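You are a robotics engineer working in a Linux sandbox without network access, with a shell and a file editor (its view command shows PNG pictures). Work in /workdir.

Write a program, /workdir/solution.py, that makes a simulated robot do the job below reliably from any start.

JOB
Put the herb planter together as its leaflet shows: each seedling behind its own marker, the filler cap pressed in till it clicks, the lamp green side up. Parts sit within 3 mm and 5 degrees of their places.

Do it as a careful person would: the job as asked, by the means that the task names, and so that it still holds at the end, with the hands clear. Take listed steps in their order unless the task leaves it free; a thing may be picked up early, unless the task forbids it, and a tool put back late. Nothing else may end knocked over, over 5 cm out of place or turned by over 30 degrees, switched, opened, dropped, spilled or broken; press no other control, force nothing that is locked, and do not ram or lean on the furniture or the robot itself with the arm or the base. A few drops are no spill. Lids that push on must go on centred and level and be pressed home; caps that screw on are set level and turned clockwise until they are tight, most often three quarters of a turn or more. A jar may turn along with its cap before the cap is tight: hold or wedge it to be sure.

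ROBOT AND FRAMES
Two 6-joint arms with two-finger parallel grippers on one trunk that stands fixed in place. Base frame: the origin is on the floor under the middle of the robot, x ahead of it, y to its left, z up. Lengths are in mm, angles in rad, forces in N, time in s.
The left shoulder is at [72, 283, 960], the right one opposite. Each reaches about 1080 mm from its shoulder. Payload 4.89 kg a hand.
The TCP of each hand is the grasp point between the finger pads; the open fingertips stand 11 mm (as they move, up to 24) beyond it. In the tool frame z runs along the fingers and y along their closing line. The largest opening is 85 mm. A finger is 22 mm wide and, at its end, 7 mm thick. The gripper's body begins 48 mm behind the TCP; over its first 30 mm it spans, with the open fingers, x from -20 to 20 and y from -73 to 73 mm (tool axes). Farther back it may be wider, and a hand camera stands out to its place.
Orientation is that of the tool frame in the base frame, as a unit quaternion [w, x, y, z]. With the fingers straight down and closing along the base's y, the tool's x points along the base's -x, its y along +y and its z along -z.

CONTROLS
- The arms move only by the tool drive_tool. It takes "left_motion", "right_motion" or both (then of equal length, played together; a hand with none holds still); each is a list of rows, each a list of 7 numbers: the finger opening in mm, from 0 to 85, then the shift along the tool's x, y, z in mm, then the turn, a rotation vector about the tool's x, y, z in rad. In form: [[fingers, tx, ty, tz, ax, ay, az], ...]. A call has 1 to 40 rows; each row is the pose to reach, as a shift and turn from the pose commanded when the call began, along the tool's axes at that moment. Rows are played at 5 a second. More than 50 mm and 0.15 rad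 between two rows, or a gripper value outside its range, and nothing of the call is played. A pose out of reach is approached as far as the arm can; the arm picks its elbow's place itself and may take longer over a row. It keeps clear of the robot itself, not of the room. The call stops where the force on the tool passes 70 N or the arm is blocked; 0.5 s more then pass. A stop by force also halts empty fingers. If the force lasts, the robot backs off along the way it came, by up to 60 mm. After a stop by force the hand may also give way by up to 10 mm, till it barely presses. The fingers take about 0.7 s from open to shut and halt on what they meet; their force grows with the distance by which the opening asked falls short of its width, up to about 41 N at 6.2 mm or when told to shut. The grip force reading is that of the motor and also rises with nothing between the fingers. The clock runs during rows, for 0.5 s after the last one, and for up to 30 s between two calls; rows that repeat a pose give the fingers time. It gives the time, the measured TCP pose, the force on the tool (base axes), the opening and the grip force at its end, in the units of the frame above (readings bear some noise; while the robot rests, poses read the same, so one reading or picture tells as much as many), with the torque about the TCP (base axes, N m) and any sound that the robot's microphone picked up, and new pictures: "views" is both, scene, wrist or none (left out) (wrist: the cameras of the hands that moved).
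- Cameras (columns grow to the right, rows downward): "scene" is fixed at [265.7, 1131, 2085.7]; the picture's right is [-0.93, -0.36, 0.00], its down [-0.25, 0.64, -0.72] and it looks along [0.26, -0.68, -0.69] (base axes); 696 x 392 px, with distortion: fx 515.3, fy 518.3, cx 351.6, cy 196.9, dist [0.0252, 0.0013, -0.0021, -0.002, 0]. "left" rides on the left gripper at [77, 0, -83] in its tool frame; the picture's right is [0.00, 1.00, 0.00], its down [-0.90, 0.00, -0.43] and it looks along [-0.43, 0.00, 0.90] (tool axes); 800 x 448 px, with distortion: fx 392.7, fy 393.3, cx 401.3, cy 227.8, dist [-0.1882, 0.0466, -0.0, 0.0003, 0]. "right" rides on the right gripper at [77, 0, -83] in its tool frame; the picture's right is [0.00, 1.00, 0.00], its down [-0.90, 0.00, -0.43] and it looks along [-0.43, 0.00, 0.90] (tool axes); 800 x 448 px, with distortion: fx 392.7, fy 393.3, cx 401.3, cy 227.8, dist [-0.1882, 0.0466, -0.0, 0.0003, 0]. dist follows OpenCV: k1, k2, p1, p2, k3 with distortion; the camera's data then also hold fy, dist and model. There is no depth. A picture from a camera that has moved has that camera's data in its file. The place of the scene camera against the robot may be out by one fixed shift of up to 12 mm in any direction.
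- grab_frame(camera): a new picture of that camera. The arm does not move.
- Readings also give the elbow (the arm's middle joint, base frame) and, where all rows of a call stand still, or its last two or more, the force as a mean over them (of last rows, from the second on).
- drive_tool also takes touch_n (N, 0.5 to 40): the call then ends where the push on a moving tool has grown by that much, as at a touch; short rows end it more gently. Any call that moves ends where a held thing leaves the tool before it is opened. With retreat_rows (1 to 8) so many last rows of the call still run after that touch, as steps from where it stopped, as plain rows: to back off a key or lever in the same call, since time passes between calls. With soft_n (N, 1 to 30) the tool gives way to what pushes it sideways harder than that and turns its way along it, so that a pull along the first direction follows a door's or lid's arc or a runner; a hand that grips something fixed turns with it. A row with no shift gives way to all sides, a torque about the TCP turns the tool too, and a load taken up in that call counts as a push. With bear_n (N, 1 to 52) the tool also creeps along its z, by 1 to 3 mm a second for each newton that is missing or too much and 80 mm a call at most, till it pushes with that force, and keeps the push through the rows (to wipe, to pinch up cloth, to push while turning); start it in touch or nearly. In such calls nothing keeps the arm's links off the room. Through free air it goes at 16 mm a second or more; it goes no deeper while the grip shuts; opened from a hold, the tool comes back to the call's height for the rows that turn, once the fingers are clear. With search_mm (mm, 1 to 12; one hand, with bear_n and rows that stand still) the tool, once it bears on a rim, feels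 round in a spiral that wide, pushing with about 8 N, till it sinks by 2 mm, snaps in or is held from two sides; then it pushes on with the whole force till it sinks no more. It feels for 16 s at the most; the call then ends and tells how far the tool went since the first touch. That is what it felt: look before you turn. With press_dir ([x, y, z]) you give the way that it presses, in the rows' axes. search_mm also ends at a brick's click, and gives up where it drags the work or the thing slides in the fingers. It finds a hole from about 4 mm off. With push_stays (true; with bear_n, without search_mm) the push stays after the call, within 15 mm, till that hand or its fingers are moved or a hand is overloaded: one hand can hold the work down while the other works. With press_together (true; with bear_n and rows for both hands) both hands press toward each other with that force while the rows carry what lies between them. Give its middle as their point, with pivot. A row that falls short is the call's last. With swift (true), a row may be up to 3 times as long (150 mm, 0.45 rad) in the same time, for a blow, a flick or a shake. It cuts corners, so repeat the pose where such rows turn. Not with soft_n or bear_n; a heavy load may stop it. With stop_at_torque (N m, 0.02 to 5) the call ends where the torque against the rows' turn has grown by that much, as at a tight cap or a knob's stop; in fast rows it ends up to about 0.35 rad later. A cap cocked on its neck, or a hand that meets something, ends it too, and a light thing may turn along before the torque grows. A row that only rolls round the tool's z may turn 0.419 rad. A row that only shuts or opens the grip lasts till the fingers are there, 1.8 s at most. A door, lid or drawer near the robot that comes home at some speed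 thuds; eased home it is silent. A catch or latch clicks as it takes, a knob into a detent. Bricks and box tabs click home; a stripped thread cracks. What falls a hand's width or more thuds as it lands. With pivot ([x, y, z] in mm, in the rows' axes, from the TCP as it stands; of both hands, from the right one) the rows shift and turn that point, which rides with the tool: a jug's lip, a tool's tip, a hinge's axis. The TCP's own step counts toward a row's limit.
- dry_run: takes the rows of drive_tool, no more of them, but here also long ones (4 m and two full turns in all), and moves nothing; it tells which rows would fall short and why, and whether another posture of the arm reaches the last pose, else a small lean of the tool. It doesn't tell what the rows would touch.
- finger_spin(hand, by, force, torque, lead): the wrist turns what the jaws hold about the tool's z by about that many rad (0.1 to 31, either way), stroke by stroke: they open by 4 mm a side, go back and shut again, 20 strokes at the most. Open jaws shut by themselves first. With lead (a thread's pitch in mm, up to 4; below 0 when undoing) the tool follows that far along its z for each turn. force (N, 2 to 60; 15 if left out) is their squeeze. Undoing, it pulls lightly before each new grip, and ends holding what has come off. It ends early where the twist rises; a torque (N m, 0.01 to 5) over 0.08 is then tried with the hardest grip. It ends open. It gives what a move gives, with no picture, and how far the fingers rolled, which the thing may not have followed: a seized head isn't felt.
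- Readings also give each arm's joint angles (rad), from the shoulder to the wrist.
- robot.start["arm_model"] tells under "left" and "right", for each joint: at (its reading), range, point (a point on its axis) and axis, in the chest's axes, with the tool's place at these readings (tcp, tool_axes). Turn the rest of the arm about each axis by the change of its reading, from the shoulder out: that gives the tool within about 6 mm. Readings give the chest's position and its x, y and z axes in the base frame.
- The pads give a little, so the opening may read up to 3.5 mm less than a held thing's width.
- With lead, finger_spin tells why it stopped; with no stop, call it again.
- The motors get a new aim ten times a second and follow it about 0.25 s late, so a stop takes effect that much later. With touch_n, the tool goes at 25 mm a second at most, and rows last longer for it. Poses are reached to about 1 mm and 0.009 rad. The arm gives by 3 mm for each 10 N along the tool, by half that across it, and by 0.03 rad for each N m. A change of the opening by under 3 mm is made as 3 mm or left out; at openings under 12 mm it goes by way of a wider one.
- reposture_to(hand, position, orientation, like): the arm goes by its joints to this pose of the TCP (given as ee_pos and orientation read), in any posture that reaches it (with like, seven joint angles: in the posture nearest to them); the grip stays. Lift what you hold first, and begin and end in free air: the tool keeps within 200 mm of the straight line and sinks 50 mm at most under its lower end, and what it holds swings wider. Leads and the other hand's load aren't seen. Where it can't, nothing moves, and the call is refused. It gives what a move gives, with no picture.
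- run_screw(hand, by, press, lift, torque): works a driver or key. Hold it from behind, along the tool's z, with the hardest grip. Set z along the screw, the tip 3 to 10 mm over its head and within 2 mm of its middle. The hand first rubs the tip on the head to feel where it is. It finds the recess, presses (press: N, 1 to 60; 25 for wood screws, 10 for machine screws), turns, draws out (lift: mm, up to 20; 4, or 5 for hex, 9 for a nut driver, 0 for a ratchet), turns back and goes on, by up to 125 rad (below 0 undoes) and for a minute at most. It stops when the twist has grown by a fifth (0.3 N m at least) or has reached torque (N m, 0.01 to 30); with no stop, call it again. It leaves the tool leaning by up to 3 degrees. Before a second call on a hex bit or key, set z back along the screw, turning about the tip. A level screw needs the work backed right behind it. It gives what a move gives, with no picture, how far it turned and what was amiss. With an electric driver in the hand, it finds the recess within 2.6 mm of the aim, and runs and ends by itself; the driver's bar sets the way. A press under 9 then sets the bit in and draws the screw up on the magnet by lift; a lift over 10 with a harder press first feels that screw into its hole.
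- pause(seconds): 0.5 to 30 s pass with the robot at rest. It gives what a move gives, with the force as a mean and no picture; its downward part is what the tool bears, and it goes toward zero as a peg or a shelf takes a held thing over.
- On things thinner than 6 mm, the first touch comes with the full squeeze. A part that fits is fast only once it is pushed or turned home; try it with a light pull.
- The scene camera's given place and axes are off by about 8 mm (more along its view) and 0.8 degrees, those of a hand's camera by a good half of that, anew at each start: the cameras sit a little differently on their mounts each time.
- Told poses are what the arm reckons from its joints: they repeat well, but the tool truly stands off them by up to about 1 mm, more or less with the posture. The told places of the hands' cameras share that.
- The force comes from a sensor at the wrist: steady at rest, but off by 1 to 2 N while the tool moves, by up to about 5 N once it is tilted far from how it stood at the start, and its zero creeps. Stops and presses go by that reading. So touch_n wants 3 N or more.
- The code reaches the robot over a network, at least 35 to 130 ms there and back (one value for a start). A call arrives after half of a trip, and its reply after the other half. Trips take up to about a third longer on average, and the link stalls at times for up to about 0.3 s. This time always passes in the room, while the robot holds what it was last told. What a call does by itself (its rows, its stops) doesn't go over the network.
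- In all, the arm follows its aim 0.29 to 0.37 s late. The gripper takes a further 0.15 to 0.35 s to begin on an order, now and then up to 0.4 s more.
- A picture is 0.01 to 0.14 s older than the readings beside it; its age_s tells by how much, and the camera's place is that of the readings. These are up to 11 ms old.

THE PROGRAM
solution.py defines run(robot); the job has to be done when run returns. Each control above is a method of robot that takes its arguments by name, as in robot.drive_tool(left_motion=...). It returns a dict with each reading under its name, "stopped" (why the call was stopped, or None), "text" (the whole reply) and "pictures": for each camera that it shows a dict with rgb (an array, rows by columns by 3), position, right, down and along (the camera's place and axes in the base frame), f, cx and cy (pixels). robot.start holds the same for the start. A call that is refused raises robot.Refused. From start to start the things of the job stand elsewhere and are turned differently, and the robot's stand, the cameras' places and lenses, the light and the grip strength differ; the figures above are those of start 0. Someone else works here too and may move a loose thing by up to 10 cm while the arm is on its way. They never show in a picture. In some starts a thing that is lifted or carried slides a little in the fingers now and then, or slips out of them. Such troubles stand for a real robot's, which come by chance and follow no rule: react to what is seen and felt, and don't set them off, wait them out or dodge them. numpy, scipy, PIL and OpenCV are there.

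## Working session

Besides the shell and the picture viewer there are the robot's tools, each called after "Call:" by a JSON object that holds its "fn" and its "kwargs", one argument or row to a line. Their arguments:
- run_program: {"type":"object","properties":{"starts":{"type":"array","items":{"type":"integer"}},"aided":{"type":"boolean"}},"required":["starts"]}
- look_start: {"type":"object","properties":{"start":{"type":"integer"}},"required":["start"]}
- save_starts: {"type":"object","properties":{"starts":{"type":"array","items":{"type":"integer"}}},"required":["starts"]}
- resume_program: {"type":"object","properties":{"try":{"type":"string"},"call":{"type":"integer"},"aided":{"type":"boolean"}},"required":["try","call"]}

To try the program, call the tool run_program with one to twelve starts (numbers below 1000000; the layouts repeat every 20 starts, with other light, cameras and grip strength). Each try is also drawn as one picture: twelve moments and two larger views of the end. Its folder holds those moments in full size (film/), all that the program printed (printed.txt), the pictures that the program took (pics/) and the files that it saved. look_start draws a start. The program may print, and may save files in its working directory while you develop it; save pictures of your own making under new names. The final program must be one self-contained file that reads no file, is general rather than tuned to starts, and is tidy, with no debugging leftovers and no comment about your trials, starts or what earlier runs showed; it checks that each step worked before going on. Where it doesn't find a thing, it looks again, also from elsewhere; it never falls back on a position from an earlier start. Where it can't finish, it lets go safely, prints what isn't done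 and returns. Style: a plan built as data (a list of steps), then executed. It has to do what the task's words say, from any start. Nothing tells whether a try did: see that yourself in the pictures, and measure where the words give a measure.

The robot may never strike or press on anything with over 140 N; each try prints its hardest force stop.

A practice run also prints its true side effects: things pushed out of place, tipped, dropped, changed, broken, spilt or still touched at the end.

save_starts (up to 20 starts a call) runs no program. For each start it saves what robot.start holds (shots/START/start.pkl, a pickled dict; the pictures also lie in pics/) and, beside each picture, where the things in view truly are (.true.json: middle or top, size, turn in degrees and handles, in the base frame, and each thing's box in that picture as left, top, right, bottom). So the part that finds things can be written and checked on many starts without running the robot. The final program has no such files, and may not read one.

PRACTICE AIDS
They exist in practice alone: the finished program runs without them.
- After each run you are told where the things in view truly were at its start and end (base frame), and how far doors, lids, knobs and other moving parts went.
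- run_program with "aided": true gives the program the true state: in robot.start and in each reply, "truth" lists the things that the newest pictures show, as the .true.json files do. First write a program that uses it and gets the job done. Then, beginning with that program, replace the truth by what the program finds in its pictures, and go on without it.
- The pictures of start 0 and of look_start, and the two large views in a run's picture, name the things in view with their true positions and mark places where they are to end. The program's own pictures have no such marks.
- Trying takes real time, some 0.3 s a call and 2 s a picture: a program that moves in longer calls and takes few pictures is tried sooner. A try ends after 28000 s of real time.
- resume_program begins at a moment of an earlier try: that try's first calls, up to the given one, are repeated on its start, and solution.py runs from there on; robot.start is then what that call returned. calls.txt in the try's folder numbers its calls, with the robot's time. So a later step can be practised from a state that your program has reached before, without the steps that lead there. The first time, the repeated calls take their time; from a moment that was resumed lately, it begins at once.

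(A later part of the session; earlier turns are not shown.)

Call:
{"fn": "run_program", "kwargs": {
  "starts": [501,502,503,506,507,509,513,516,519]
}}

```text
start 501: the program ran to its end; ended at 867 s after 341 calls; force stops 0; side effects: none; picture: runs/055_start501/film.png
truly, at the start (base frame, mm): planter trough middle [790.0, 50.0, 787.0], turned -90.0 degrees; water-level float middle [820.0, -370.0, 811.0], turned -90.0 degrees; planter deck middle [790.0, -205.0, 772.0], turned 0.0 degrees; net cup middle [675.0, 330.0, 785.0], turned -90.0 degrees; sage seedling middle [675.0, 255.0, 814.0], turned -90.0 degrees; sage marker middle [675.0, 410.0, 785.0], turned -90.0 degrees; net cup middle [750.0, 330.0, 785.0], turned -90.0 degrees; dill seedling middle [750.0, 255.0, 812.0], turned -90.0 degrees; dill marker middle [750.0, 410.0, 785.0], turned -90.0 degrees; net cup middle [1014.0, 385.0, 777.0], turned -29.0 degrees; mint seedling middle [825.0, 255.0, 810.0], turned -90.0 degrees; mint marker middle [825.0, 410.0, 785.0], turned -90.0 degrees; lamp post middle [665.0, -370.0, 857.0], turned -90.0 degrees; lamp post middle [735.0, -370.0, 857.0], turned -90.0 degrees; grow lamp middle [790.0, -317.0, 778.0], turned 0.0 degrees; filler cap middle [905.0, -367.0, 767.0], turned 0.0 degrees
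truly, at the end (base frame, mm): planter trough middle [790.0, 50.0, 787.0], turned -90.0 degrees; water-level float middle [759.0, 170.0, 809.0], turned -15.0 degrees; planter deck middle [790.0, 50.0, 827.0], turned -90.0 degrees; net cup middle [802.0, -22.0, 817.0], turned -150.0 degrees; sage seedling middle [801.0, 123.0, 850.0], turned -105.0 degrees; sage marker middle [750.0, 122.0, 836.0], turned -90.0 degrees; net cup middle [802.0, 51.0, 817.0], turned -179.0 degrees; dill seedling middle [802.0, 51.0, 848.0], turned -135.0 degrees; dill marker middle [750.0, 50.0, 836.0], turned -90.0 degrees; net cup middle [802.0, 124.0, 817.0], turned -74.0 degrees; mint seedling middle [801.0, -21.0, 846.0], turned -135.0 degrees; mint marker middle [750.0, -22.0, 836.0], turned -90.0 degrees; lamp post middle [802.0, 181.0, 889.0], turned -45.0 degrees; lamp post middle [802.0, -81.0, 889.0], turned -75.0 degrees; grow lamp middle [802.0, 51.0, 978.0], turned -90.0 degrees; filler cap middle [759.0, -71.0, 838.0], turned 136.0 degrees
The planter is done.

start 502: the program ran to its end; ended at 903 s after 338 calls; force stops 0; side effects: none; picture: runs/055_start502/film.png
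truly, at the start (base frame, mm): planter trough middle [790.0, 50.0, 787.0], turned -90.0 degrees; water-level float middle [820.0, -370.0, 811.0], turned -90.0 degrees; planter deck middle [790.0, -205.0, 772.0], turned 0.0 degrees; net cup middle [675.0, 330.0, 785.0], turned -90.0 degrees; sage seedling middle [675.0, 255.0, 814.0], turned -90.0 degrees; sage marker middle [675.0, 410.0, 785.0], turned -90.0 degrees; net cup middle [750.0, 330.0, 785.0], turned -90.0 degrees; dill seedling middle [750.0, 255.0, 812.0], turned -90.0 degrees; dill marker middle [750.0, 410.0, 785.0], turned -90.0 degrees; net cup middle [920.0, 309.0, 777.0], turned -134.0 degrees; mint seedling middle [825.0, 255.0, 810.0], turned -90.0 degrees; mint marker middle [825.0, 410.0, 785.0], turned -90.0 degrees; lamp post middle [665.0, -370.0, 857.0], turned -90.0 degrees; lamp post middle [735.0, -370.0, 857.0], turned -90.0 degrees; grow lamp middle [790.0, -317.0, 778.0], turned 0.0 degrees; filler cap middle [905.0, -367.0, 767.0], turned 0.0 degrees
truly, at the end (base frame, mm): planter trough middle [790.0, 50.0, 787.0], turned -90.0 degrees; water-level float middle [758.0, 169.0, 809.0], turned -3.0 degrees; planter deck middle [790.0, 50.0, 827.0], turned -90.0 degrees; net cup middle [802.0, -23.0, 817.0], turned -150.0 degrees; sage seedling middle [801.0, 122.0, 850.0], turned -105.0 degrees; sage marker middle [750.0, 121.0, 836.0], turned -89.0 degrees; net cup middle [802.0, 49.0, 817.0], turned -180.0 degrees; dill seedling middle [802.0, 50.0, 848.0], turned -135.0 degrees; dill marker middle [750.0, 50.0, 836.0], turned -89.0 degrees; net cup middle [801.0, 121.0, 817.0], turned 180.0 degrees; mint seedling middle [802.0, -22.0, 846.0], turned -135.0 degrees;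 mint marker middle [750.0, -23.0, 836.0], turned -90.0 degrees; lamp post middle [802.0, 181.0, 889.0], turned -45.0 degrees; lamp post middle [802.0, -81.0, 889.0], turned -75.0 degrees; grow lamp middle [802.0, 51.0, 978.0], turned -90.0 degrees; filler cap middle [759.0, -71.0, 838.0], turned 135.0 degrees
The planter is done.

start 503: the program ran to its end; ended at 954 s after 358 calls; force stops 0; side effects: none; picture: runs/055_start503/film.png
truly, at the start (base frame, mm): planter trough middle [790.0, 100.0, 787.0], turned -90.0 degrees; water-level float middle [820.0, -320.0, 811.0], turned -90.0 degrees; planter deck middle [790.0, -155.0, 772.0], turned 0.0 degrees; net cup middle [675.0, 380.0, 785.0], turned -90.0 degrees; sage seedling middle [675.0, 305.0, 814.0], turned -90.0 degrees; sage marker middle [675.0, 460.0, 785.0], turned -90.0 degrees; net cup middle [750.0, 380.0, 785.0], turned -90.0 degrees; dill seedling middle [750.0, 305.0, 812.0], turned -90.0 degrees; dill marker middle [750.0, 460.0, 785.0], turned -90.0 degrees; net cup middle [1029.0, 410.0, 777.0], turned 11.0 degrees; mint seedling middle [825.0, 305.0, 810.0], turned -90.0 degrees; mint marker middle [825.0, 460.0, 785.0], turned -90.0 degrees; lamp post middle [665.0, -320.0, 857.0], turned -90.0 degrees; lamp post middle [735.0, -320.0, 857.0], turned -90.0 degrees; grow lamp middle [790.0, -267.0, 778.0], turned 0.0 degrees; filler cap middle [905.0, -317.0, 767.0], turned 0.0 degrees
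truly, at the end (base frame, mm): planter trough middle [790.0, 100.0, 787.0], turned -90.0 degrees; water-level float middle [757.0, 220.0, 809.0], turned -15.0 degrees; planter deck middle [790.0, 101.0, 827.0], turned -90.0 degrees; net cup middle [803.0, 29.0, 817.0], turned -151.0 degrees; sage seedling middle [800.0, 173.0, 850.0], turned -105.0 degrees; sage marker middle [749.0, 172.0, 836.0], turned -90.0 degrees; net cup middle [801.0, 101.0, 817.0], turned 178.0 degrees; dill seedling middle [802.0, 100.0, 848.0], turned -135.0 degrees; dill marker middle [750.0, 101.0, 836.0], turned -90.0 degrees; net cup middle [802.0, 173.0, 817.0], turned 1.0 degrees; mint seedling middle [802.0, 29.0, 846.0], turned -135.0 degrees; mint marker middle [750.0, 29.0, 836.0], turned -90.0 degrees; lamp post middle [802.0, 231.0, 889.0], turned -45.0 degrees; lamp post middle [802.0, -31.0, 889.0], turned -84.0 degrees; grow lamp middle [801.0, 101.0, 978.0], turned -90.0 degrees; filler cap middle [759.0, -20.0, 838.0], turned 139.0 degrees
net cup for the sage: the cup is not where it was
sage seedling: the sage seedling has slid in the fingers
The planter is done.

start 506: the program ran to its end; ended at 901 s after 351 calls; force stops 0; side effects: none; picture: runs/055_start506/film.png
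truly, at the start (base frame, mm): planter trough middle [790.0, 0.0, 787.0], turned -90.0 degrees; water-level float middle [820.0, -420.0, 811.0], turned -90.0 degrees; planter deck middle [790.0, -255.0, 772.0], turned 0.0 degrees; net cup middle [675.0, 280.0, 785.0], turned -90.0 degrees; sage seedling middle [675.0, 205.0, 814.0], turned -90.0 degrees; sage marker middle [675.0, 360.0, 785.0], turned -90.0 degrees; net cup middle [750.0, 280.0, 785.0], turned -90.0 degrees; dill seedling middle [750.0, 205.0, 812.0], turned -90.0 degrees; dill marker middle [750.0, 360.0, 785.0], turned -90.0 degrees; net cup middle [825.0, 280.0, 785.0], turned -90.0 degrees; mint seedling middle [825.0, 205.0, 810.0], turned -90.0 degrees; mint marker middle [825.0, 360.0, 785.0], turned -90.0 degrees; lamp post middle [665.0, -420.0, 857.0], turned -90.0 degrees; lamp post middle [735.0, -420.0, 857.0], turned -90.0 degrees; grow lamp middle [790.0, -367.0, 778.0], turned 0.0 degrees; filler cap middle [905.0, -417.0, 767.0], turned 0.0 degrees
truly, at the end (base frame, mm): planter trough middle [790.0, 0.0, 787.0], turned -90.0 degrees; water-level float middle [758.0, 120.0, 809.0], turned -15.0 degrees; planter deck middle [789.0, -1.0, 827.0], turned -90.0 degrees; net cup middle [802.0, -72.0, 817.0], turned -75.0 degrees; sage seedling middle [801.0, 71.0, 850.0], turned -105.0 degrees; sage marker middle [749.0, 71.0, 836.0], turned -90.0 degrees; net cup middle [802.0, -1.0, 817.0], turned -89.0 degrees; dill seedling middle [801.0, 0.0, 848.0], turned -135.0 degrees; dill marker middle [749.0, -1.0, 836.0], turned -90.0 degrees; net cup middle [801.0, 71.0, 817.0], turned -89.0 degrees; mint seedling middle [801.0, -73.0, 846.0], turned -30.0 degrees; mint marker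 middle [749.0, -73.0, 836.0], turned -93.0 degrees; lamp post middle [802.0, -131.0, 889.0], turned -60.0 degrees; grow lamp middle [801.0, 0.0, 978.0], turned -90.0 degrees; filler cap middle [758.0, -122.0, 838.0], turned 136.0 degrees
left post: the post has slid in the fingers
The planter is done.

start 507: the program ran to its end; ended at 910 s after 347 calls; force stops 0; side effects: none; picture: runs/055_start507/film.png
truly, at the start (base frame, mm): planter trough middle [790.0, 50.0, 787.0], turned -90.0 degrees; water-level float middle [820.0, -370.0, 811.0], turned -90.0 degrees; planter deck middle [790.0, -205.0, 772.0], turned 0.0 degrees; net cup middle [675.0, 330.0, 785.0], turned -90.0 degrees; sage seedling middle [675.0, 255.0, 814.0], turned -90.0 degrees; sage marker middle [675.0, 410.0, 785.0], turned -90.0 degrees; net cup middle [750.0, 330.0, 785.0], turned -90.0 degrees; dill seedling middle [750.0, 255.0, 812.0], turned -90.0 degrees; dill marker middle [750.0, 410.0, 785.0], turned -90.0 degrees; net cup middle [872.0, 502.0, 777.0], turned 64.0 degrees; mint seedling middle [825.0, 255.0, 810.0], turned -90.0 degrees; mint marker middle [825.0, 410.0, 785.0], turned -90.0 degrees; lamp post middle [665.0, -370.0, 857.0], turned -90.0 degrees; lamp post middle [735.0, -370.0, 857.0], turned -90.0 degrees; grow lamp middle [790.0, -317.0, 778.0], turned 0.0 degrees; filler cap middle [905.0, -367.0, 767.0], turned 0.0 degrees
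truly, at the end (base frame, mm): planter trough middle [790.0, 50.0, 787.0], turned -90.0 degrees; water-level float middle [759.0, 169.0, 809.0], turned -15.0 degrees; planter deck middle [790.0, 50.0, 827.0], turned -90.0 degrees; net cup middle [803.0, 50.0, 817.0], turned -180.0 degrees; sage seedling middle [802.0, 123.0, 850.0], turned -106.0 degrees; sage marker middle [750.0, 122.0, 836.0], turned -90.0 degrees; net cup middle [802.0, 122.0, 817.0], turned 180.0 degrees; dill seedling middle [802.0, 51.0, 848.0], turned -135.0 degrees; dill marker middle [750.0, 50.0, 836.0], turned -91.0 degrees; net cup middle [802.0, -21.0, 817.0], turned 31.0 degrees; mint seedling middle [802.0, -21.0, 846.0], turned -135.0 degrees; mint marker middle [749.0, -21.0, 836.0], turned -90.0 degrees; lamp post middle [802.0, 181.0, 889.0], turned -45.0 degrees; lamp post middle [802.0, -81.0, 889.0], turned -76.0 degrees; grow lamp middle [802.0, 50.0, 978.0], turned -91.0 degrees; filler cap middle [758.0, -70.0, 838.0], turned 136.0 degrees
The planter is done.

start 509: the program ran to its end; ended at 892 s after 338 calls; force stops 0; side effects: none; picture: runs/055_start509/film.png
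truly, at the start (base frame, mm): planter trough middle [790.0, 100.0, 787.0], turned -90.0 degrees; water-level float middle [820.0, -320.0, 811.0], turned -90.0 degrees; planter deck middle [790.0, -155.0, 772.0], turned 0.0 degrees; net cup middle [675.0, 380.0, 785.0], turned -90.0 degrees; sage seedling middle [675.0, 305.0, 814.0], turned -90.0 degrees; sage marker middle [675.0, 460.0, 785.0], turned -90.0 degrees; net cup middle [750.0, 380.0, 785.0], turned -90.0 degrees; dill seedling middle [750.0, 305.0, 812.0], turned -90.0 degrees; dill marker middle [750.0, 460.0, 785.0], turned -90.0 degrees; net cup middle [995.0, 450.0, 777.0], turned -159.0 degrees; mint seedling middle [825.0, 305.0, 810.0], turned -90.0 degrees; mint marker middle [825.0, 460.0, 785.0], turned -90.0 degrees; lamp post middle [665.0, -320.0, 857.0], turned -90.0 degrees; lamp post middle [735.0, -320.0, 857.0], turned -90.0 degrees; grow lamp middle [790.0, -267.0, 778.0], turned 0.0 degrees; filler cap middle [905.0, -317.0, 767.0], turned 0.0 degrees
truly, at the end (base frame, mm): planter trough middle [789.0, 100.0, 787.0], turned -89.0 degrees; water-level float middle [755.0, 219.0, 809.0], turned -15.0 degrees; planter deck middle [788.0, 99.0, 827.0], turned -89.0 degrees; net cup middle [802.0, 28.0, 817.0], turned -148.0 degrees; sage seedling middle [799.0, 172.0, 850.0], turned -104.0 degrees; sage marker middle [748.0, 171.0, 836.0], turned -90.0 degrees; net cup middle [801.0, 100.0, 817.0], turned -180.0 degrees; dill seedling middle [800.0, 100.0, 848.0], turned -134.0 degrees; dill marker middle [748.0, 99.0, 836.0], turned -89.0 degrees; net cup middle [800.0, 172.0, 817.0], turned 143.0 degrees; mint seedling middle [801.0, 28.0, 846.0], turned -134.0 degrees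; mint marker middle [749.0, 27.0, 836.0], turned -89.0 degrees; lamp post middle [799.0, 231.0, 889.0], turned -43.0 degrees; lamp post middle [802.0, -31.0, 889.0], turned -75.0 degrees; grow lamp middle [801.0, 99.0, 978.0], turned -90.0 degrees; filler cap middle [759.0, -22.0, 838.0], turned 136.0 degrees
The planter is done.

start 513: the program ran to its end; ended at 938 s after 338 calls; force stops 0; side effects: none; picture: runs/055_start513/film.png
truly, at the start (base frame, mm): planter trough middle [790.0, 50.0, 787.0], turned -90.0 degrees; water-level float middle [820.0, -370.0, 811.0], turned -90.0 degrees; planter deck middle [790.0, -205.0, 772.0], turned 0.0 degrees; net cup middle [675.0, 330.0, 785.0], turned -90.0 degrees; sage seedling middle [675.0, 255.0, 814.0], turned -90.0 degrees; sage marker middle [675.0, 410.0, 785.0], turned -90.0 degrees; net cup middle [750.0, 330.0, 785.0], turned -90.0 degrees; dill seedling middle [750.0, 255.0, 812.0], turned -90.0 degrees; dill marker middle [750.0, 410.0, 785.0], turned -90.0 degrees; net cup middle [796.0, 515.0, 777.0], turned -116.0 degrees; mint seedling middle [825.0, 255.0, 810.0], turned -90.0 degrees; mint marker middle [825.0, 410.0, 785.0], turned -90.0 degrees; lamp post middle [665.0, -370.0, 857.0], turned -90.0 degrees; lamp post middle [735.0, -370.0, 857.0], turned -90.0 degrees; grow lamp middle [790.0, -317.0, 778.0], turned 0.0 degrees; filler cap middle [905.0, -367.0, 767.0], turned 0.0 degrees
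truly, at the end (base frame, mm): planter trough middle [790.0, 50.0, 787.0], turned -90.0 degrees; water-level float middle [758.0, 170.0, 809.0], turned -15.0 degrees; planter deck middle [789.0, 50.0, 827.0], turned -90.0 degrees; net cup middle [802.0, 49.0, 817.0], turned -180.0 degrees; sage seedling middle [800.0, 121.0, 850.0], turned -105.0 degrees; sage marker middle [750.0, 122.0, 836.0], turned -90.0 degrees; net cup middle [802.0, 121.0, 817.0], turned -180.0 degrees; dill seedling middle [801.0, 50.0, 848.0], turned -135.0 degrees; dill marker middle [750.0, 49.0, 836.0], turned -90.0 degrees; net cup middle [802.0, -22.0, 817.0], turned -149.0 degrees; mint seedling middle [802.0, -22.0, 846.0], turned -135.0 degrees; mint marker middle [749.0, -23.0, 836.0], turned -90.0 degrees; lamp post middle [802.0, 181.0, 889.0], turned -37.0 degrees; lamp post middle [802.0, -81.0, 889.0], turned -77.0 degrees; grow lamp middle [801.0, 50.0, 978.0], turned -90.0 degrees; filler cap middle [758.0, -71.0, 838.0], turned 135.0 degrees
The planter is done.

start 516: the program ran to its end; ended at 1496 s after 356 calls; force stops 0; side effects: none; picture: runs/055_start516/film.png
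truly, at the start (base frame, mm): planter trough middle [790.0, 50.0, 787.0], turned -90.0 degrees; water-level float middle [820.0, -370.0, 811.0], turned -90.0 degrees; planter deck middle [790.0, -205.0, 772.0], turned 0.0 degrees; net cup middle [675.0, 330.0, 785.0], turned -90.0 degrees; sage seedling middle [675.0, 255.0, 814.0], turned -90.0 degrees; sage marker middle [675.0, 410.0, 785.0], turned -90.0 degrees; net cup middle [750.0, 330.0, 785.0], turned -90.0 degrees; dill seedling middle [750.0, 255.0, 812.0], turned -90.0 degrees; dill marker middle [750.0, 410.0, 785.0], turned -90.0 degrees; net cup middle [1019.0, 383.0, 777.0], turned 116.0 degrees; mint seedling middle [825.0, 255.0, 810.0], turned -90.0 degrees; mint marker middle [825.0, 410.0, 785.0], turned -90.0 degrees; lamp post middle [665.0, -370.0, 857.0], turned -90.0 degrees; lamp post middle [735.0, -370.0, 857.0], turned -90.0 degrees; grow lamp middle [790.0, -317.0, 778.0], turned 0.0 degrees; filler cap middle [905.0, -367.0, 767.0], turned 0.0 degrees
truly, at the end (base frame, mm): planter trough middle [790.0, 50.0, 787.0], turned -90.0 degrees; water-level float middle [758.0, 169.0, 809.0], turned -7.0 degrees; planter deck middle [789.0, 49.0, 827.0], turned -90.0 degrees; net cup middle [802.0, -23.0, 817.0], turned -149.0 degrees; sage seedling middle [800.0, 121.0, 850.0], turned -105.0 degrees; sage marker middle [749.0, 121.0, 836.0], turned -90.0 degrees; net cup middle [801.0, 49.0, 817.0], turned -180.0 degrees; dill seedling middle [801.0, 50.0, 848.0], turned -135.0 degrees; dill marker middle [749.0, 48.0, 836.0], turned -90.0 degrees; net cup middle [802.0, 120.0, 817.0], turned 100.0 degrees; mint seedling middle [800.0, -23.0, 846.0], turned -135.0 degrees;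 mint marker middle [824.0, 408.0, 785.0], turned -89.0 degrees; lamp post middle [665.0, -370.0, 857.0], turned -90.0 degrees; lamp post middle [735.0, -370.0, 857.0], turned -90.0 degrees; grow lamp middle [790.0, -317.0, 778.0], turned 0.0 degrees; filler cap middle [905.0, -367.0, 767.0], turned 0.0 degrees
net cup for the sage: the cup is not where it was
mint marker: the mint marker is not where it was
mint marker: the mint marker is not where it was
mint marker: the mint marker is not where it was
mint marker: the mint marker is not where it was
mint marker: the mint marker is not where it was
mint marker: the mint marker is not where it was
mint marker: the mint marker is not where it was
mint marker: the fingers missed the mint marker
mint marker: the mint marker is not where it was
mint marker: there is no way to grip the mint marker
mint marker: there is no way to grip the mint marker
mint marker: the fingers missed the mint marker
Not done: mint marker; filler cap into its hole; filler cap pressed till it clicks; left post; right post; lamp, green side up; last look at the planter

start 519: the program ran to its end; ended at 907 s after 345 calls; force stops 0; side effects: none; picture: runs/055_start519/film.png
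truly, at the start (base frame, mm): planter trough middle [790.0, 50.0, 787.0], turned -90.0 degrees; water-level float middle [820.0, -370.0, 811.0], turned -90.0 degrees; planter deck middle [790.0, -205.0, 772.0], turned 0.0 degrees; net cup middle [663.0, 329.0, 785.0], turned -86.0 degrees; sage seedling middle [668.0, 254.0, 814.0], turned -86.0 degrees; sage marker middle [658.0, 409.0, 785.0], turned -86.0 degrees; net cup middle [738.0, 334.0, 785.0], turned -86.0 degrees; dill seedling middle [743.0, 259.0, 812.0], turned -86.0 degrees; dill marker middle [733.0, 413.0, 785.0], turned -86.0 degrees; net cup middle [813.0, 338.0, 785.0], turned -86.0 degrees; mint seedling middle [818.0, 263.0, 810.0], turned -86.0 degrees; mint marker middle [808.0, 418.0, 785.0], turned -86.0 degrees; lamp post middle [665.0, -370.0, 857.0], turned -90.0 degrees; lamp post middle [735.0, -370.0, 857.0], turned -90.0 degrees; grow lamp middle [790.0, -317.0, 778.0], turned 0.0 degrees; filler cap middle [905.0, -367.0, 767.0], turned 0.0 degrees
truly, at the end (base frame, mm): planter trough middle [789.0, 49.0, 787.0], turned -90.0 degrees; water-level float middle [757.0, 169.0, 809.0], turned -15.0 degrees; planter deck middle [789.0, 48.0, 827.0], turned -89.0 degrees; net cup middle [801.0, -24.0, 817.0], turned -58.0 degrees; sage seedling middle [801.0, 121.0, 850.0], turned -101.0 degrees; sage marker middle [749.0, 120.0, 836.0], turned -89.0 degrees; net cup middle [801.0, 48.0, 817.0], turned -88.0 degrees; dill seedling middle [802.0, 48.0, 848.0], turned -131.0 degrees; dill marker middle [749.0, 47.0, 836.0], turned -90.0 degrees; net cup middle [801.0, 120.0, 817.0], turned -89.0 degrees; mint seedling middle [802.0, -23.0, 846.0], turned -131.0 degrees; mint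 marker middle [750.0, -24.0, 836.0], turned -89.0 degrees; lamp post middle [801.0, 180.0, 889.0], turned -45.0 degrees; lamp post middle [802.0, -82.0, 889.0], turned -75.0 degrees; grow lamp middle [801.0, 48.0, 978.0], turned -90.0 degrees; filler cap middle [759.0, -73.0, 838.0], turned 136.0 degrees
The planter is done.
```

```bash
cd /workdir; grep -n "STATE\|PRINT" runs/055_start516/trace.txt | tail -32; awk '/STATE.*mint marker/{c++} c>=1 && c<=2' runs/055_start516/trace.txt | cut -c1-200 | head -70; grep -n "mint marker" runs/055_start516/trace.txt | head -8 | cut -c1-200
```

```text
195:  97.9  459 PRINT net cup for the sage: the cup is not where it was
220: 113.6  510 STATE 133 net cup for the sage
244: 117.7  565 STATE 151 sage seedling
282: 122.5  629 STATE 177 dill seedling
323: 128.3  696 STATE 204 mint seedling
364: 132.6  770 STATE 232 sage marker
391: 134.3  818 STATE 252 dill marker
418: 135.8  861 STATE 272 mint marker
424: 143.5  873 PRINT mint marker: the mint marker is not where it was
436: 146.9  892 STATE 276 mint marker
440: 147.2  902 PRINT mint marker: the mint marker is not where it was
464: 236.0  970 STATE 283 mint marker
469: 239.7  982 PRINT mint marker: the mint marker is not where it was
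476: 240.1 1002 STATE 287 mint marker
482: 246.0 1016 PRINT mint marker: the mint marker is not where it was
510: 334.1 1086 STATE 294 mint marker
514: 334.5 1096 PRINT mint marker: the mint marker is not where it was
521: 334.9 1125 STATE 300 mint marker
525: 335.3 1134 PRINT mint marker: the mint marker is not where it was
532: 335.8 1152 STATE 304 mint marker
537: 336.3 1163 PRINT mint marker: the mint marker is not where it was
544: 336.9 1192 STATE 310 mint marker
554: 337.5 1209 PRINT mint marker: the fingers missed the mint marker
580: 433.8 1281 STATE 323 mint marker
586: 447.5 1306 PRINT mint marker: the mint marker is not where it was
593: 448.0 1337 STATE 330 mint marker
596: 458.7 1337 PRINT mint marker: there is no way to grip the mint marker
603: 459.2 1368 STATE 333 mint marker
607: 470.0 1368 PRINT mint marker: there is no way to grip the mint marker
608: 470.0 1368 STATE 333 mint marker
651: 495.0 1487 PRINT mint marker: the fingers missed the mint marker
654: 495.1 1496 PRINT Not done: mint marker; filler cap into its hole; filler cap pressed till it clicks; left post; right post; lamp, green side up; last look at the planter
 135.8  861 STATE 272 mint marker
 138.7  861 DETOUR mint marker inf None
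 143.3  861 DETOUR mint marker 290.9489856407404 (array([677.44,  70.65, 751.92]), array([0.5 , 0.87, 0.  ]))
 143.3  861 FETCH mint marker [826.6  409.53 783.17] left cost 290.9 ((0, 0, -38), 90, 12, 0.3) tilt 135 slack 350 roll -9
 143.4  873 view 118 left [738.3 417.2 867.9] call 273
 143.5  873   fit#526 mint marker [118] [830.23 409.31 783.46] d [ 3.63 -0.22  0.3 ] [ 0.77 -0.11 -0.27] e0.51 c0.97 n85 
 143.5  873 PRINT mint marker: the mint marker is not where it was
 143.5  873 HUNT mint marker [826.6  409.53 783.17]
 143.6  880 view 119 left [774.4 493.7 999.9] call 274
 143.7  886 view 120 left [ 804.4  407.4 1001.8] call 275
 143.8  892 view 121 left [ 806.4  316.5 1000.1] call 276
 144.0  892   fit#527 mint marker [119, 120, 121] [827.22 409.98 784.46] d [0.61 0.46 1.3 ] [ 2.14 -1.85  1.33] e0.57 c0.41 n235 
 144.0  892 LOSE mint marker [826.6  409.53 783.17]
 144.3  892   fit#528 mint marker [119, 120, 121] [825.79 409.59 810.32] d [ 1.86  0.98 -0.1 ] [-0.05  0.74 -0.25] e0.82 c0.89 n179 
 146.4  892   fit#530 mint marker [119, 120, 121] [825.96 410.09 799.48] d [ 2.02 -1.53 -8.93] [ 0.23 -4.22 -1.79] e0.71 c0.80 n134 
 146.4  892   fit#531 mint marker [119, 120, 121] [826.34 410.17 798.52] d [ 2.41 -1.44 -9.89] [-0.02 -2.8  -1.96] e0.73 c0.89 n132 
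 146.9  892   searched mint marker 2 2
 146.9  892 HUNTED mint marker [826.34 410.17 798.52] [-0.05  0.    1.  ] []
 146.9  892 STATE 276 mint marker
 147.0  892 FETCH mint marker [826.34 410.17 798.52] left cost 4.5 ((0, 0, -7), 90, 38, 14) tilt 0 slack 170 roll -11
 147.1  902 view 122 left [822.9 410.  870.4] call 277
 147.2  902   fit#538 mint marker [122] [829.75 410.57 798.48] d [ 3.41  0.4  -0.04] [-0.05 -0.84  1.9 ] e0.52 c0.98 n82 
 147.2  902 PRINT mint marker: the mint marker is not where it was
 147.2  902 HUNT mint marker [826.34 410.17 798.52]
 147.3  908 view 123 left [767.9 513.  998.1] call 278
 147.4  913 view 124 left [ 798.1  405.3 1006. ] call 279
 147.5  919 view 125 left [807.2 293.2 998.6] call 280
 147.7  919   fit#539 mint marker [123, 124, 125] [826.62 410.48 798.13] d [ 0.28  0.31 -0.39] [-0.3  -0.72  0.06] e0.54 c0.71 n238 
 147.7  919 LOSE mint marker [826.34 410.17 798.52]
 148.0  919   fit#540 mint marker [123, 124, 125] [825.89 409.63 810.  ] d [ 0.33 -1.51 -0.42] [-0.05  0.9  -0.24] e0.84 c0.89 n185 
 148.2  919   fit#541 mint marker [123, 124, 125] [825.88 409.65 810.04] d [ 0.32 -1.49 -0.38] [-0.07  0.9   2.88] e0.84 c0.89 n185 
 149.6  919   fit#542 mint marker [123, 124, 125] [822.62 410.24 808.45] d [-1.44 -0.9   0.04] [ 0.28 -6.7  -0.11] e0.70 c0.71 n174 
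 149.7  919   fit#543 mint marker [123, 124, 125] [822.76 410.21 808.05] d [-1.3  -0.93 -0.37] [ 0.36 -6.49 -0.07] e0.70 c0.71 n174 
 150.2  919   searched mint marker 2 2
 156.0  919   fit#550 mint marker [123, 124, 125] [822.81 410.26 807.63] d [-1.26 -0.88 -3.79] [-0.67 -7.63 -0.31] e0.68 c0.67 n140 
 156.1  919   fit#551 mint marker [123, 124, 125] [822.5  410.24 808.64] d [-1.56 -0.9  -2.78] [ 0.44 -6.8  -0.27] e0.68 c0.71 n173 
 156.3  919   fit#554 mint marker [123, 124, 125] [827.96 429.35 795.63] d [ 3.89 -2.29 -6.78] [ 1.63 -7.42 -3.09] e0.57 c0.70 n237 
 156.6  919   searched mint marker 3 2
 235.1  919   fit#559 mint marker [123, 124, 125] [825.2  411.21 811.88] d [-0.13 -1.03  1.52] [ 3.3  -2.58 -0.8 ] e0.59 c0.84 n228 
 235.5  919   fit#565 mint marker [123, 124, 125] [826.5  409.59 806.26] d [ 1.34  4.21 -1.95] [ 1.65 -4.2   1.2 ] e0.60 c0.70 n235 
 235.5  919   searched mint marker 4 2
 235.7  958 view 126 left [ 777.7  478.3 1005.9] call 281
 235.8  964 view 127 left [ 805.7  403.6 1004.9] call 282
 235.8  970 view 128 left [ 804.2  322.4 1005.4] call 283
 236.0  970   fit#566 mint marker [126, 127, 128] [826.45 409.64 806.14] d [-0.05  0.05 -0.11] [-1.37  1.35 -0.39] e0.59 c0.70 n235 
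 236.0  970 HUNTED mint marker [826.45 409.64 806.14] [ 0.27  0.14 -0.95] []
34:  30.8   82   fit#50 mint marker [6, 7, 8, 10] [823.12 409.51 810.23] d [-0.88 -1.49 -0.19] [ 0.13 -0.55 -5.95] e0.56 c0.87 n244 
38:  31.4  122   fit#51 mint marker [12, 13, 14] [822.96 409.87 809.58] d [-0.16  0.36 -0.65] [-0.3  -2.07  1.23] e0.56 c0.85 n179 
44:  37.6  122   fit#75 mint marker [6, 7, 8, 10] [823.14 409.54 810.24] d [-0.86 -1.46 -0.18] [ 0.09 -0.52 -2.86] e0.56 c0.87 n244 
49:  53.1  122   searched mint marker 2 0
50:  55.9  122   fit#93 mint marker [6, 7, 8, 10] [822.84 410.57 809.11] d [-1.16  2.57  0.69] [-2.12 -9.35 -2.37] e0.69 c0.99 n246 
51:  56.0  122   fit#94 mint marker [6, 7, 8, 10] [822.91 410.5  809.06] d [-1.09  2.5   0.64] [-1.89 -9.25 -2.13] e0.69 c0.99 n246 
52:  56.6  122   searched mint marker 2 2
68:  61.8  199   fit#105 mint marker [21, 22, 23, 25, 26] [825.72 410.01 810.47] d [ 1.72 -0.99  0.05] [ 0.07  0.74 -0.41] e0.89 c0.83 n219 
```

```bash
cd /workdir; cat src/c_vision.py; cat dev/sv.py dev/sf.py dev/crop.py
```

```text
# ---------------------------------------------------------------- seeing

# Ranges of hue (degrees), saturation and brightness; a colour may have several.
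COLOURS = {'blue': [(198, 230, 0.38, 1, 35, 999)], 'purple': [(243, 295, 0.2, 1, 30, 999)],
           'red': [(345, 13, 0.35, 1, 35, 999)], 'yellow': [(37, 64, 0.33, 1, 40, 999)],
           'orange': [(14, 34, 0.55, 1, 60, 999)], 'green': [(90, 142, 0.18, 1, 50, 999)],
           'wood': [(14, 48, 0.2, 0.8, 50, 999)], 'pale': [(0, 360, 0, 0.36, 60, 999)],
           'white': [(0, 360, 0, 0.12, 238, 999)], 'grey': [(0, 360, 0, 0.2, 0, 999)],
           'slate': [(195, 330, 0, 0.26, 0, 165), (0, 360, 0, 0.09, 0, 165), (0, 360, 0, 0.4, 0, 38)]}
WIDE, HIGH, FOCUS = 1020, 580, 393.0
CENTRE = np.array([WIDE / 2, HIGH / 2])
SIGHT = 580.0  # how far off a part can be made out
PLAY = 1.3     # pixels by which pictures from different postures of an arm may disagree


@lru_cache(maxsize=None)
def lens_map(f, fy, cx, cy, dist):
    told = np.array([[f, 0, cx], [0, fy, cy], [0, 0, 1]])
    ideal = np.array([[FOCUS, 0, CENTRE[0]], [0, FOCUS, CENTRE[1]], [0, 0, 1]])
    return cv2.initUndistortRectifyMap(told, np.array(dist), None, ideal, (WIDE, HIGH), cv2.CV_32FC1)


class View:
    """A hand camera's picture without distortion, and where it was taken."""

    def __init__(self, picture, arm):
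        self.arm = arm
        u, v = lens_map(picture['f'], picture['fy'], picture['cx'], picture['cy'], tuple(picture['dist']))
        rgb = np.ascontiguousarray(picture['rgb'])
        straight = cv2.remap(rgb, u, v, cv2.INTER_CUBIC, borderMode=cv2.BORDER_REPLICATE)
        self.smooth = cv2.GaussianBlur(straight.astype(np.float32), (0, 0), 0.7)
        a, _, b = np.linalg.svd(np.column_stack([picture[k] for k in ('right', 'down', 'along')]))
        self.tool = pose(a @ b @ LENS[:3, :3].T, arm.at[:3, 3])
        self.opening = arm.width
        self.load = [Thing(arm.load.kind, self.tool @ arm.hold)] if arm.load else []
        self.free = ((u > 3) & (u < rgb.shape[1] - 4) & (v > 3) & (v < rgb.shape[0] - 4)).astype(np.uint8)
        self.free[[0, -1]] = self.free[:, [0, -1]] = 0
        self.cache = {}

    @property
    def eye(self):
        return self.tool @ LENS @ self.arm.mount

    def in_tool_frame(self):
        """The same picture, with places told from the tool."""
        view = copy(self)
        view.tool, view.load = np.eye(4), []
        return view

    def project(self, points):
        local = carry(inverse(self.eye), points)
        return CENTRE + FOCUS * local[..., :2] / np.maximum(local[..., 2:], 1)

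    def shows(self, points, things=()):
        """Which points lie in the picture, hidden neither by the fingers, their load nor things."""
        seen = lookup(self.free, self.project(points)) > 0
        eye, tool = self.eye[:3, 3], inverse(self.tool)
        start, end = carry(tool, eye), carry(tool, points)
        for low, high in finger_boxes(self.opening):
            with np.errstate(divide='ignore', invalid='ignore'):
                a, b = (np.subtract(low, 0.7) - start) / (end - start), (np.add(high, 0.7) - start) / (end - start)
            seen &= np.minimum(a, b).max(axis=-1) > np.minimum(np.maximum(a, b).min(axis=-1), 1)
        for group, stride in ((things, 2.5), (self.load, 6)):
            sight = points[:, None] + unit(eye - points)[:, None] * stride * np.arange(1, 44)[:, None]
            for thing in group:
                near = thing.distance(sight[:, 21]) < 22 * stride
                seen[near] &= thing.distance(sight[near], opaque=True).min(axis=1, initial=0) > -0.8
        return seen

    def beside_fingers(self):
        if 'beside' not in self.cache:
            mask = self.free.copy()
            for box in finger_boxes(self.opening):
                corners = self.project(carry(self.tool, box_points(*box, 200)))
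                cv2.fillConvexPoly(mask, cv2.convexHull(np.clip(corners, -4000, 4000).astype(np.int32)), 0)
            self.cache['beside'] = mask
        return self.cache['beside']

    def coloured(self, name):
        if name not in self.cache:
            balanced = cv2.GaussianBlur(self.smooth * self.arm.balance.astype(np.float32), (0, 0), 0.8)
            hue, saturation, value = cv2.split(cv2.cvtColor(balanced, cv2.COLOR_RGB2HSV))
            self.cache[name] = np.any([((hue - first) % 360 <= ((last - first) % 360 or 360))
                                       & (saturation >= dull) & (saturation <= vivid)
                                       & (value >= dark) & (value <= bright)
                                       for first, last, dull, vivid, dark, bright in COLOURS[name]], axis=0)
        return self.cache[name]

    def telling(self, name):
        """The pixels that speak for or against a colour; those washed out by glare do not."""
        if ('telling', name) not in self.cache:
            glare = cv2.blur(self.coloured('white').astype(np.float32), (31, 31)) > 0.15
            self.cache['telling', name] = self.coloured(name) | ~(glare & self.coloured('grey'))
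        return self.cache['telling', name]

    def covers(self, points):
        """Whether any of the points lies in the picture, near enough to make out a part."""
        near = np.linalg.norm(points - self.eye[:3, 3], axis=1) < SIGHT
        return (near & (lookup(self.free, self.project(points)) > 0)).any()

    def grain(self, coarse):
        """The edges' directions as doubled angles, in a picture so many times coarser."""
        if coarse not in self.cache:
            light = np.log(cv2.GaussianBlur(self.smooth, (0, 0), 0.6 * coarse) + 25)
            gx, gy = cv2.Sobel(light, -1, 1, 0) / 8, cv2.Sobel(light, -1, 0, 1) / 8
            field = np.mean((gx + 1j * gy) ** 2, axis=2)
            field = field / (abs(field) + (0.03 / coarse) ** 2) * self.beside_fingers()
            spread = [cv2.GaussianBlur(part.astype(np.float32), (0, 0), 1.2 * coarse)
                      for part in (field.real, field.imag)]
            self.cache[coarse] = (spread[0] + 1j * spread[1])[::coarse, ::coarse].astype(np.complex64)
        return self.cache[coarse]


def lookup(image, pixels):
    high, wide = image.shape
    u = np.clip(pixels[..., 0] + 0.5, 0, wide - 1).astype(np.int32)
    v = np.clip(pixels[..., 1] + 0.5, 0, high - 1).astype(np.int32)
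    return image.ravel()[v * wide + u]


def placed_edges(view, shape, at):
    points, along, out, weight, fall = shape.edges(carry(inverse(at), view.eye[:3, 3]))
    return carry(at, points), along @ at[:3, :3].T, out @ at[:3, :3].T, weight, fall


def colour_share(view, shape, at, shifts, things=None):
    """For each shift of a pose: how many of its patches have their colour, and how many show."""
    right, shown = np.zeros(len(shifts)), np.zeros(len(shifts))
    for name, points, normals in shape.patches:
        points = carry(at, points)
        points = points[dot(unit(view.eye[:3, 3] - points), normals @ at[:3, :3].T) > 0.15]
        if things is not None:
            points = points[view.shows(points, things)]
        pixels = view.project(points + shifts[:, None])
        free = lookup(view.telling(name), pixels) * (lookup(view.beside_fingers(), pixels) if things is None else 1)
        right += (lookup(view.coloured(name), pixels) * free).sum(axis=1)
        shown += free.sum(axis=1)
    return right, shown


def likeness(views, shape, at, shifts, step):
    """A rough score for each shift of a pose, good to about step mm."""
    right, shown = np.sum([colour_share(view, shape, at, shifts) for view in views], axis=0)
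    colours = (right + 0.2) / (shown + 1) if shape.patches else np.ones(len(shifts))
    worth = colours > 0.4
    total, count = np.zeros(worth.sum()), np.zeros(worth.sum())
    for view in views if worth.any() else ():
        points, along, _, weight, _ = placed_edges(view, shape, at)
        some = slice(None, None, 1 + len(points) // 90)
        points, along, weight = points[some], along[some], weight[some]
        way = (view.project(points + along) - view.project(points)) @ [1, 1j]
        normal = -np.conj(way ** 2) / (abs(way) ** 2 + 1e-9)
        coarse = int(np.clip(round(step * FOCUS / apart(view.eye, at) / 3.5), 1, 4))
        pixels = view.project(points + shifts[worth, None])
        total += (lookup(view.grain(coarse), pixels / coarse) * normal).real @ weight
        count += (lookup(view.beside_fingers(), pixels) + 0.5 / len(views)) @ weight
    scores = np.zeros(len(shifts))
    scores[worth] = total / (count + 1e-6) * np.sqrt(colours[worth])
    return scores


def find_edges(view, shape, at, things, span):
    """Looks across each model edge for the picture's edge, up to span pixels away."""
    found = placed_edges(view, shape, at)
    seen = view.shows(found[0], things)
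    points, along, out, weight, fall = (column[seen] for column in found)
    pixels = view.project(points)
    way = unit(view.project(points + 0.3 * along) - pixels)
    normal = way[:, ::-1] * [-1, 1]
    normal *= np.where(dot(normal, view.project(points + 0.3 * out) - pixels) < 0, -1, 1)[:, None]
    if not len(points):
        return points, normal, pixels, weight, weight
    across = np.arange(-span - 1.5, span + 1.6, 0.5)
    lines = pixels[:, None] + normal[:, None] * across[:, None]
    profile = sum(cv2.remap(view.smooth, (lines + k * way[:, None]).astype(np.float32), None, cv2.INTER_CUBIC,
                            borderMode=cv2.BORDER_REPLICATE) for k in (-1.5, 0, 1.5)) / 3
    slope, across = profile[:, 2:] - profile[:, :-2], across[2:-2]
    steep = np.sqrt(np.mean(slope ** 2, axis=2)) * (fall[:, None] * slope.sum(axis=2) <= 0)
    before, here, after = steep[:, :-2], steep[:, 1:-1], steep[:, 2:]
    peaks = np.sqrt(here) * (here >= before) * (here > after) * np.exp(-0.5 * (across / span) ** 2)
    best = np.arange(len(points)), peaks.argmax(axis=1)
    a, b, c = before[best], here[best], after[best]
    offset = across[best[1]] + np.clip(0.25 * (a - c) / np.minimum(a - 2 * b + c, -1e-6), -0.25, 0.25)
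    clear = (peaks[best] > 0) * np.clip((b - 1.5) / (2 + 0.05 * profile.mean(axis=(1, 2))), 0, 1)
    return points, normal, pixels + normal * offset[:, None], weight, clear


Fit = namedtuple('Fit', 'at edges colours count mount')


def fit(views, kind, guess, freedom, things=(), reach=3.0, frame=None, calibrate=False):
    """Moves a pose till the model's edges lie on the pictures' edges.

    freedom holds the likely errors (three turns, three shifts) about the axes of frame.
    With calibrate the camera's seat on the hand is fitted as well. The result tells the
    share of the edges in view that were met, that of the colours, and how much was in view.
    """
    frame = pose(at=guess[:3, 3]) if frame is None else frame
    arm, mount = views[0].arm, views[0].arm.mount
    scale = np.r_[np.radians(freedom[:3]), freedom[3:], np.array([0.01] * 3 + [5] * 3) * calibrate]
    shape, state, at = SHAPES[kind], np.zeros(12), guess
    for share in (1, 0.7, 0.45, 0.25, 0.1, 0):
        spans = [max(2.0, share * reach * FOCUS / apart(view.eye, at)) for view in views]
        found = [find_edges(view, shape, at, [Thing(kind, at), *things], span) for view, span in zip(views, spans)]
        local = [carry(inverse(at), edges[0]) for edges in found]
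        for _ in range(4):
            normal_matrix, gradient, misses = np.eye(12), state.copy(), []
            for view, span, points, (_, normal, target, weight, clear) in zip(views, spans, local, found):
                points, eye = carry(at, points), view.eye
                seen = carry(inverse(eye), points)
                miss = dot(view.project(points) - target, normal)
                pull = np.c_[normal, -dot(normal, seen[:, :2]) / seen[:, 2]] * FOCUS / seen[:, 2:]
                base_pull = pull @ eye[:3, :3].T
                rows = np.c_[np.cross(points - frame[:3, 3], base_pull) @ frame[:3, :3],
                             base_pull @ frame[:3, :3], -np.cross(seen, pull), -pull] * scale
                trust = weight * clear / (1 + (miss / (0.25 * span)) ** 2) / (0.4 * span) ** 2
                normal_matrix += rows.T @ (rows * trust[:, None])
                gradient += rows.T @ (trust * miss)
                if len(views) > 2:
                    rows = normal * trust[:, None]
                    miss -= normal @ np.clip(np.linalg.solve(rows.T @ normal + np.eye(2), rows.T @ miss), -PLAY, PLAY)
                misses.append(miss * min(1.0, apart(eye, at) / 200))
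            state -= np.linalg.solve(normal_matrix, gradient)
            move = state * scale
            at = frame @ shift(*move[3:6]) @ twist(move[:3]) @ inverse(frame) @ guess
            if calibrate:
                arm.mount = mount @ shift(*move[9:]) @ twist(move[6:9])
    weight, clear = (np.concatenate([edges[k] for edges in found]) for k in (3, 4))
    met = (abs(np.concatenate(misses)) < 0.9) * np.minimum(2 * clear, 1)
    right, shown = np.sum([colour_share(view, shape, at, np.zeros((1, 3)), list(things)) for view in views],
                          axis=0)[:, 0]
    fitted, arm.mount = arm.mount, mount
    if shape.rounded:
        at = pose((swing(guess[:3, 2], at[:3, 2]) @ guess)[:3, :3], at[:3, 3])
    return Fit(at, weight @ met / (weight.sum() + 3), (right + 0.7) / (shown + 1), weight.sum(), fitted)


def search(views, shape, stances, low, high, step, most=8):
    """The likeliest poses of a shape, each one of the stances moved within a rectangle."""
    tile = step * 20
    hits = []
    for x, y in product(np.arange(low[0], high[0], tile), np.arange(low[1], high[1], tile)):
        grid = np.meshgrid(np.arange(x, min(x + tile, high[0]), step),
                           np.arange(y, min(y + tile, high[1]), step), [0])
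        places = np.stack(grid, -1).reshape(-1, 3)
        middle = places.mean(axis=0)
        near = [view for view in views if view.covers(carry(shift(*middle) @ stances[0], shape.skin))]
        if shape.patches:
            name, points, _ = shape.patches[0]
            spread = (places[::3, None] + carry(stances[0], points[::2])).reshape(-1, 3)
            if not any(lookup(view.coloured(name) & (view.free > 0), view.project(spread)).mean() > 0.004
                       for view in near):
                continue
        for stance in stances if near else ():
            scores = likeness(near, shape, shift(*middle) @ stance, places - middle, step)
            hits.append((scores.max(), shift(*places[scores.argmax()]) @ stance))
    best = []
    for score, at in sorted(hits, key=lambda hit: -hit[0]):
        if score < 0.1 or len(best) == most:
            break
        if all(apart(at, other) > 14 or turned(at, other) > 40 for other in best):
            best.append(at)
    return best
from lib import *
# raw views: run n n n
run=sys.argv[1]; ns=[int(a) for a in sys.argv[2:]]
ims=[label(view_of(run,n).rec['picture']['rgb'][:,:,::-1].copy(),n) for n in ns]
if len(ims)>6: ims=[cv2.resize(i,None,fx=0.65,fy=0.65,interpolation=cv2.INTER_AREA) for i in ims]
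sheet(ims,min(len(ims),2 if len(ims)<=6 else 3),'sv.png')
from lib import *
# fit overlays: run fit#[:view,view] ...   (crops around the part)
def overlay(run,f,n,tag,S=400):
    v=view_of(run,n,f['mount']); sh=SHAPES[f['kind']]
    if f['at'][2,3]<300 and abs(f['at'][0,3])<300: v=v.in_tool_frame()
    u=np.clip(v.project(carry(f['at'],sh.skin)),0,[WIDE,HIGH]); c=(u.min(0)+u.max(0))/2; half=max((u.max(0)-u.min(0)).max()/2+10,40); sc=S/2/half
    M=np.array([[sc,0,S/2-sc*c[0]],[0,sc,S/2-sc*c[1]]])
    im=cv2.warpAffine(v.rgb[:,:,::-1],M,(S,S),flags=cv2.INTER_CUBIC)
    p,nr,tg,w,cl=find_edges(v,sh,f['at'],[Thing(f['kind'],f['at'])]+[Thing(*t) for t in f['things']],2.0)
    miss=dot(v.project(p)-tg,nr)*min(1,apart(v.eye,f['at'])/200)
    for q,m,c_ in zip(v.project(p)@M[:,:2].T+M[:,2],miss,cl):
        cv2.circle(im,(int(q[0]*16),int(q[1]*16)),18,(0,255,0) if abs(m)<0.9 and c_>0.25 else (0,0,255),-1,cv2.LINE_AA,4)
    return label(im,f"{tag} {f['kind']} v{n}")
if __name__=='__main__':
    run=sys.argv[1]; F=fits_of(run); jobs=[]
    for a in sys.argv[2:]:
        k=int(a.split(':')[0]); f=F[k]
        jobs+=[(f,n,f'#{k}') for n in ([int(x) for x in a.split(':')[1].split(',')] if ':' in a else f['views'][-2:])]
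    S=400 if len(jobs)>4 else 700
    ims=[overlay(run,*j,S) for j in jobs]
    sheet(ims,min(len(ims),4 if len(ims)>6 else 3 if len(ims)>4 else 2),'sf.png')
from lib import *
ims=[]
for a in sys.argv[1:]:
    run,ns=a.split(':')
    for n in ns.split(','):
        im=view_of(run,int(n)).rec['picture']['rgb'][100:448,270:530,::-1]
        ims.append(label(cv2.resize(im,None,fx=1.5,fy=1.5,interpolation=cv2.INTER_CUBIC),run[-3:]+':'+n))
sheet(ims,min(4,len(ims)),'crop.png')
```

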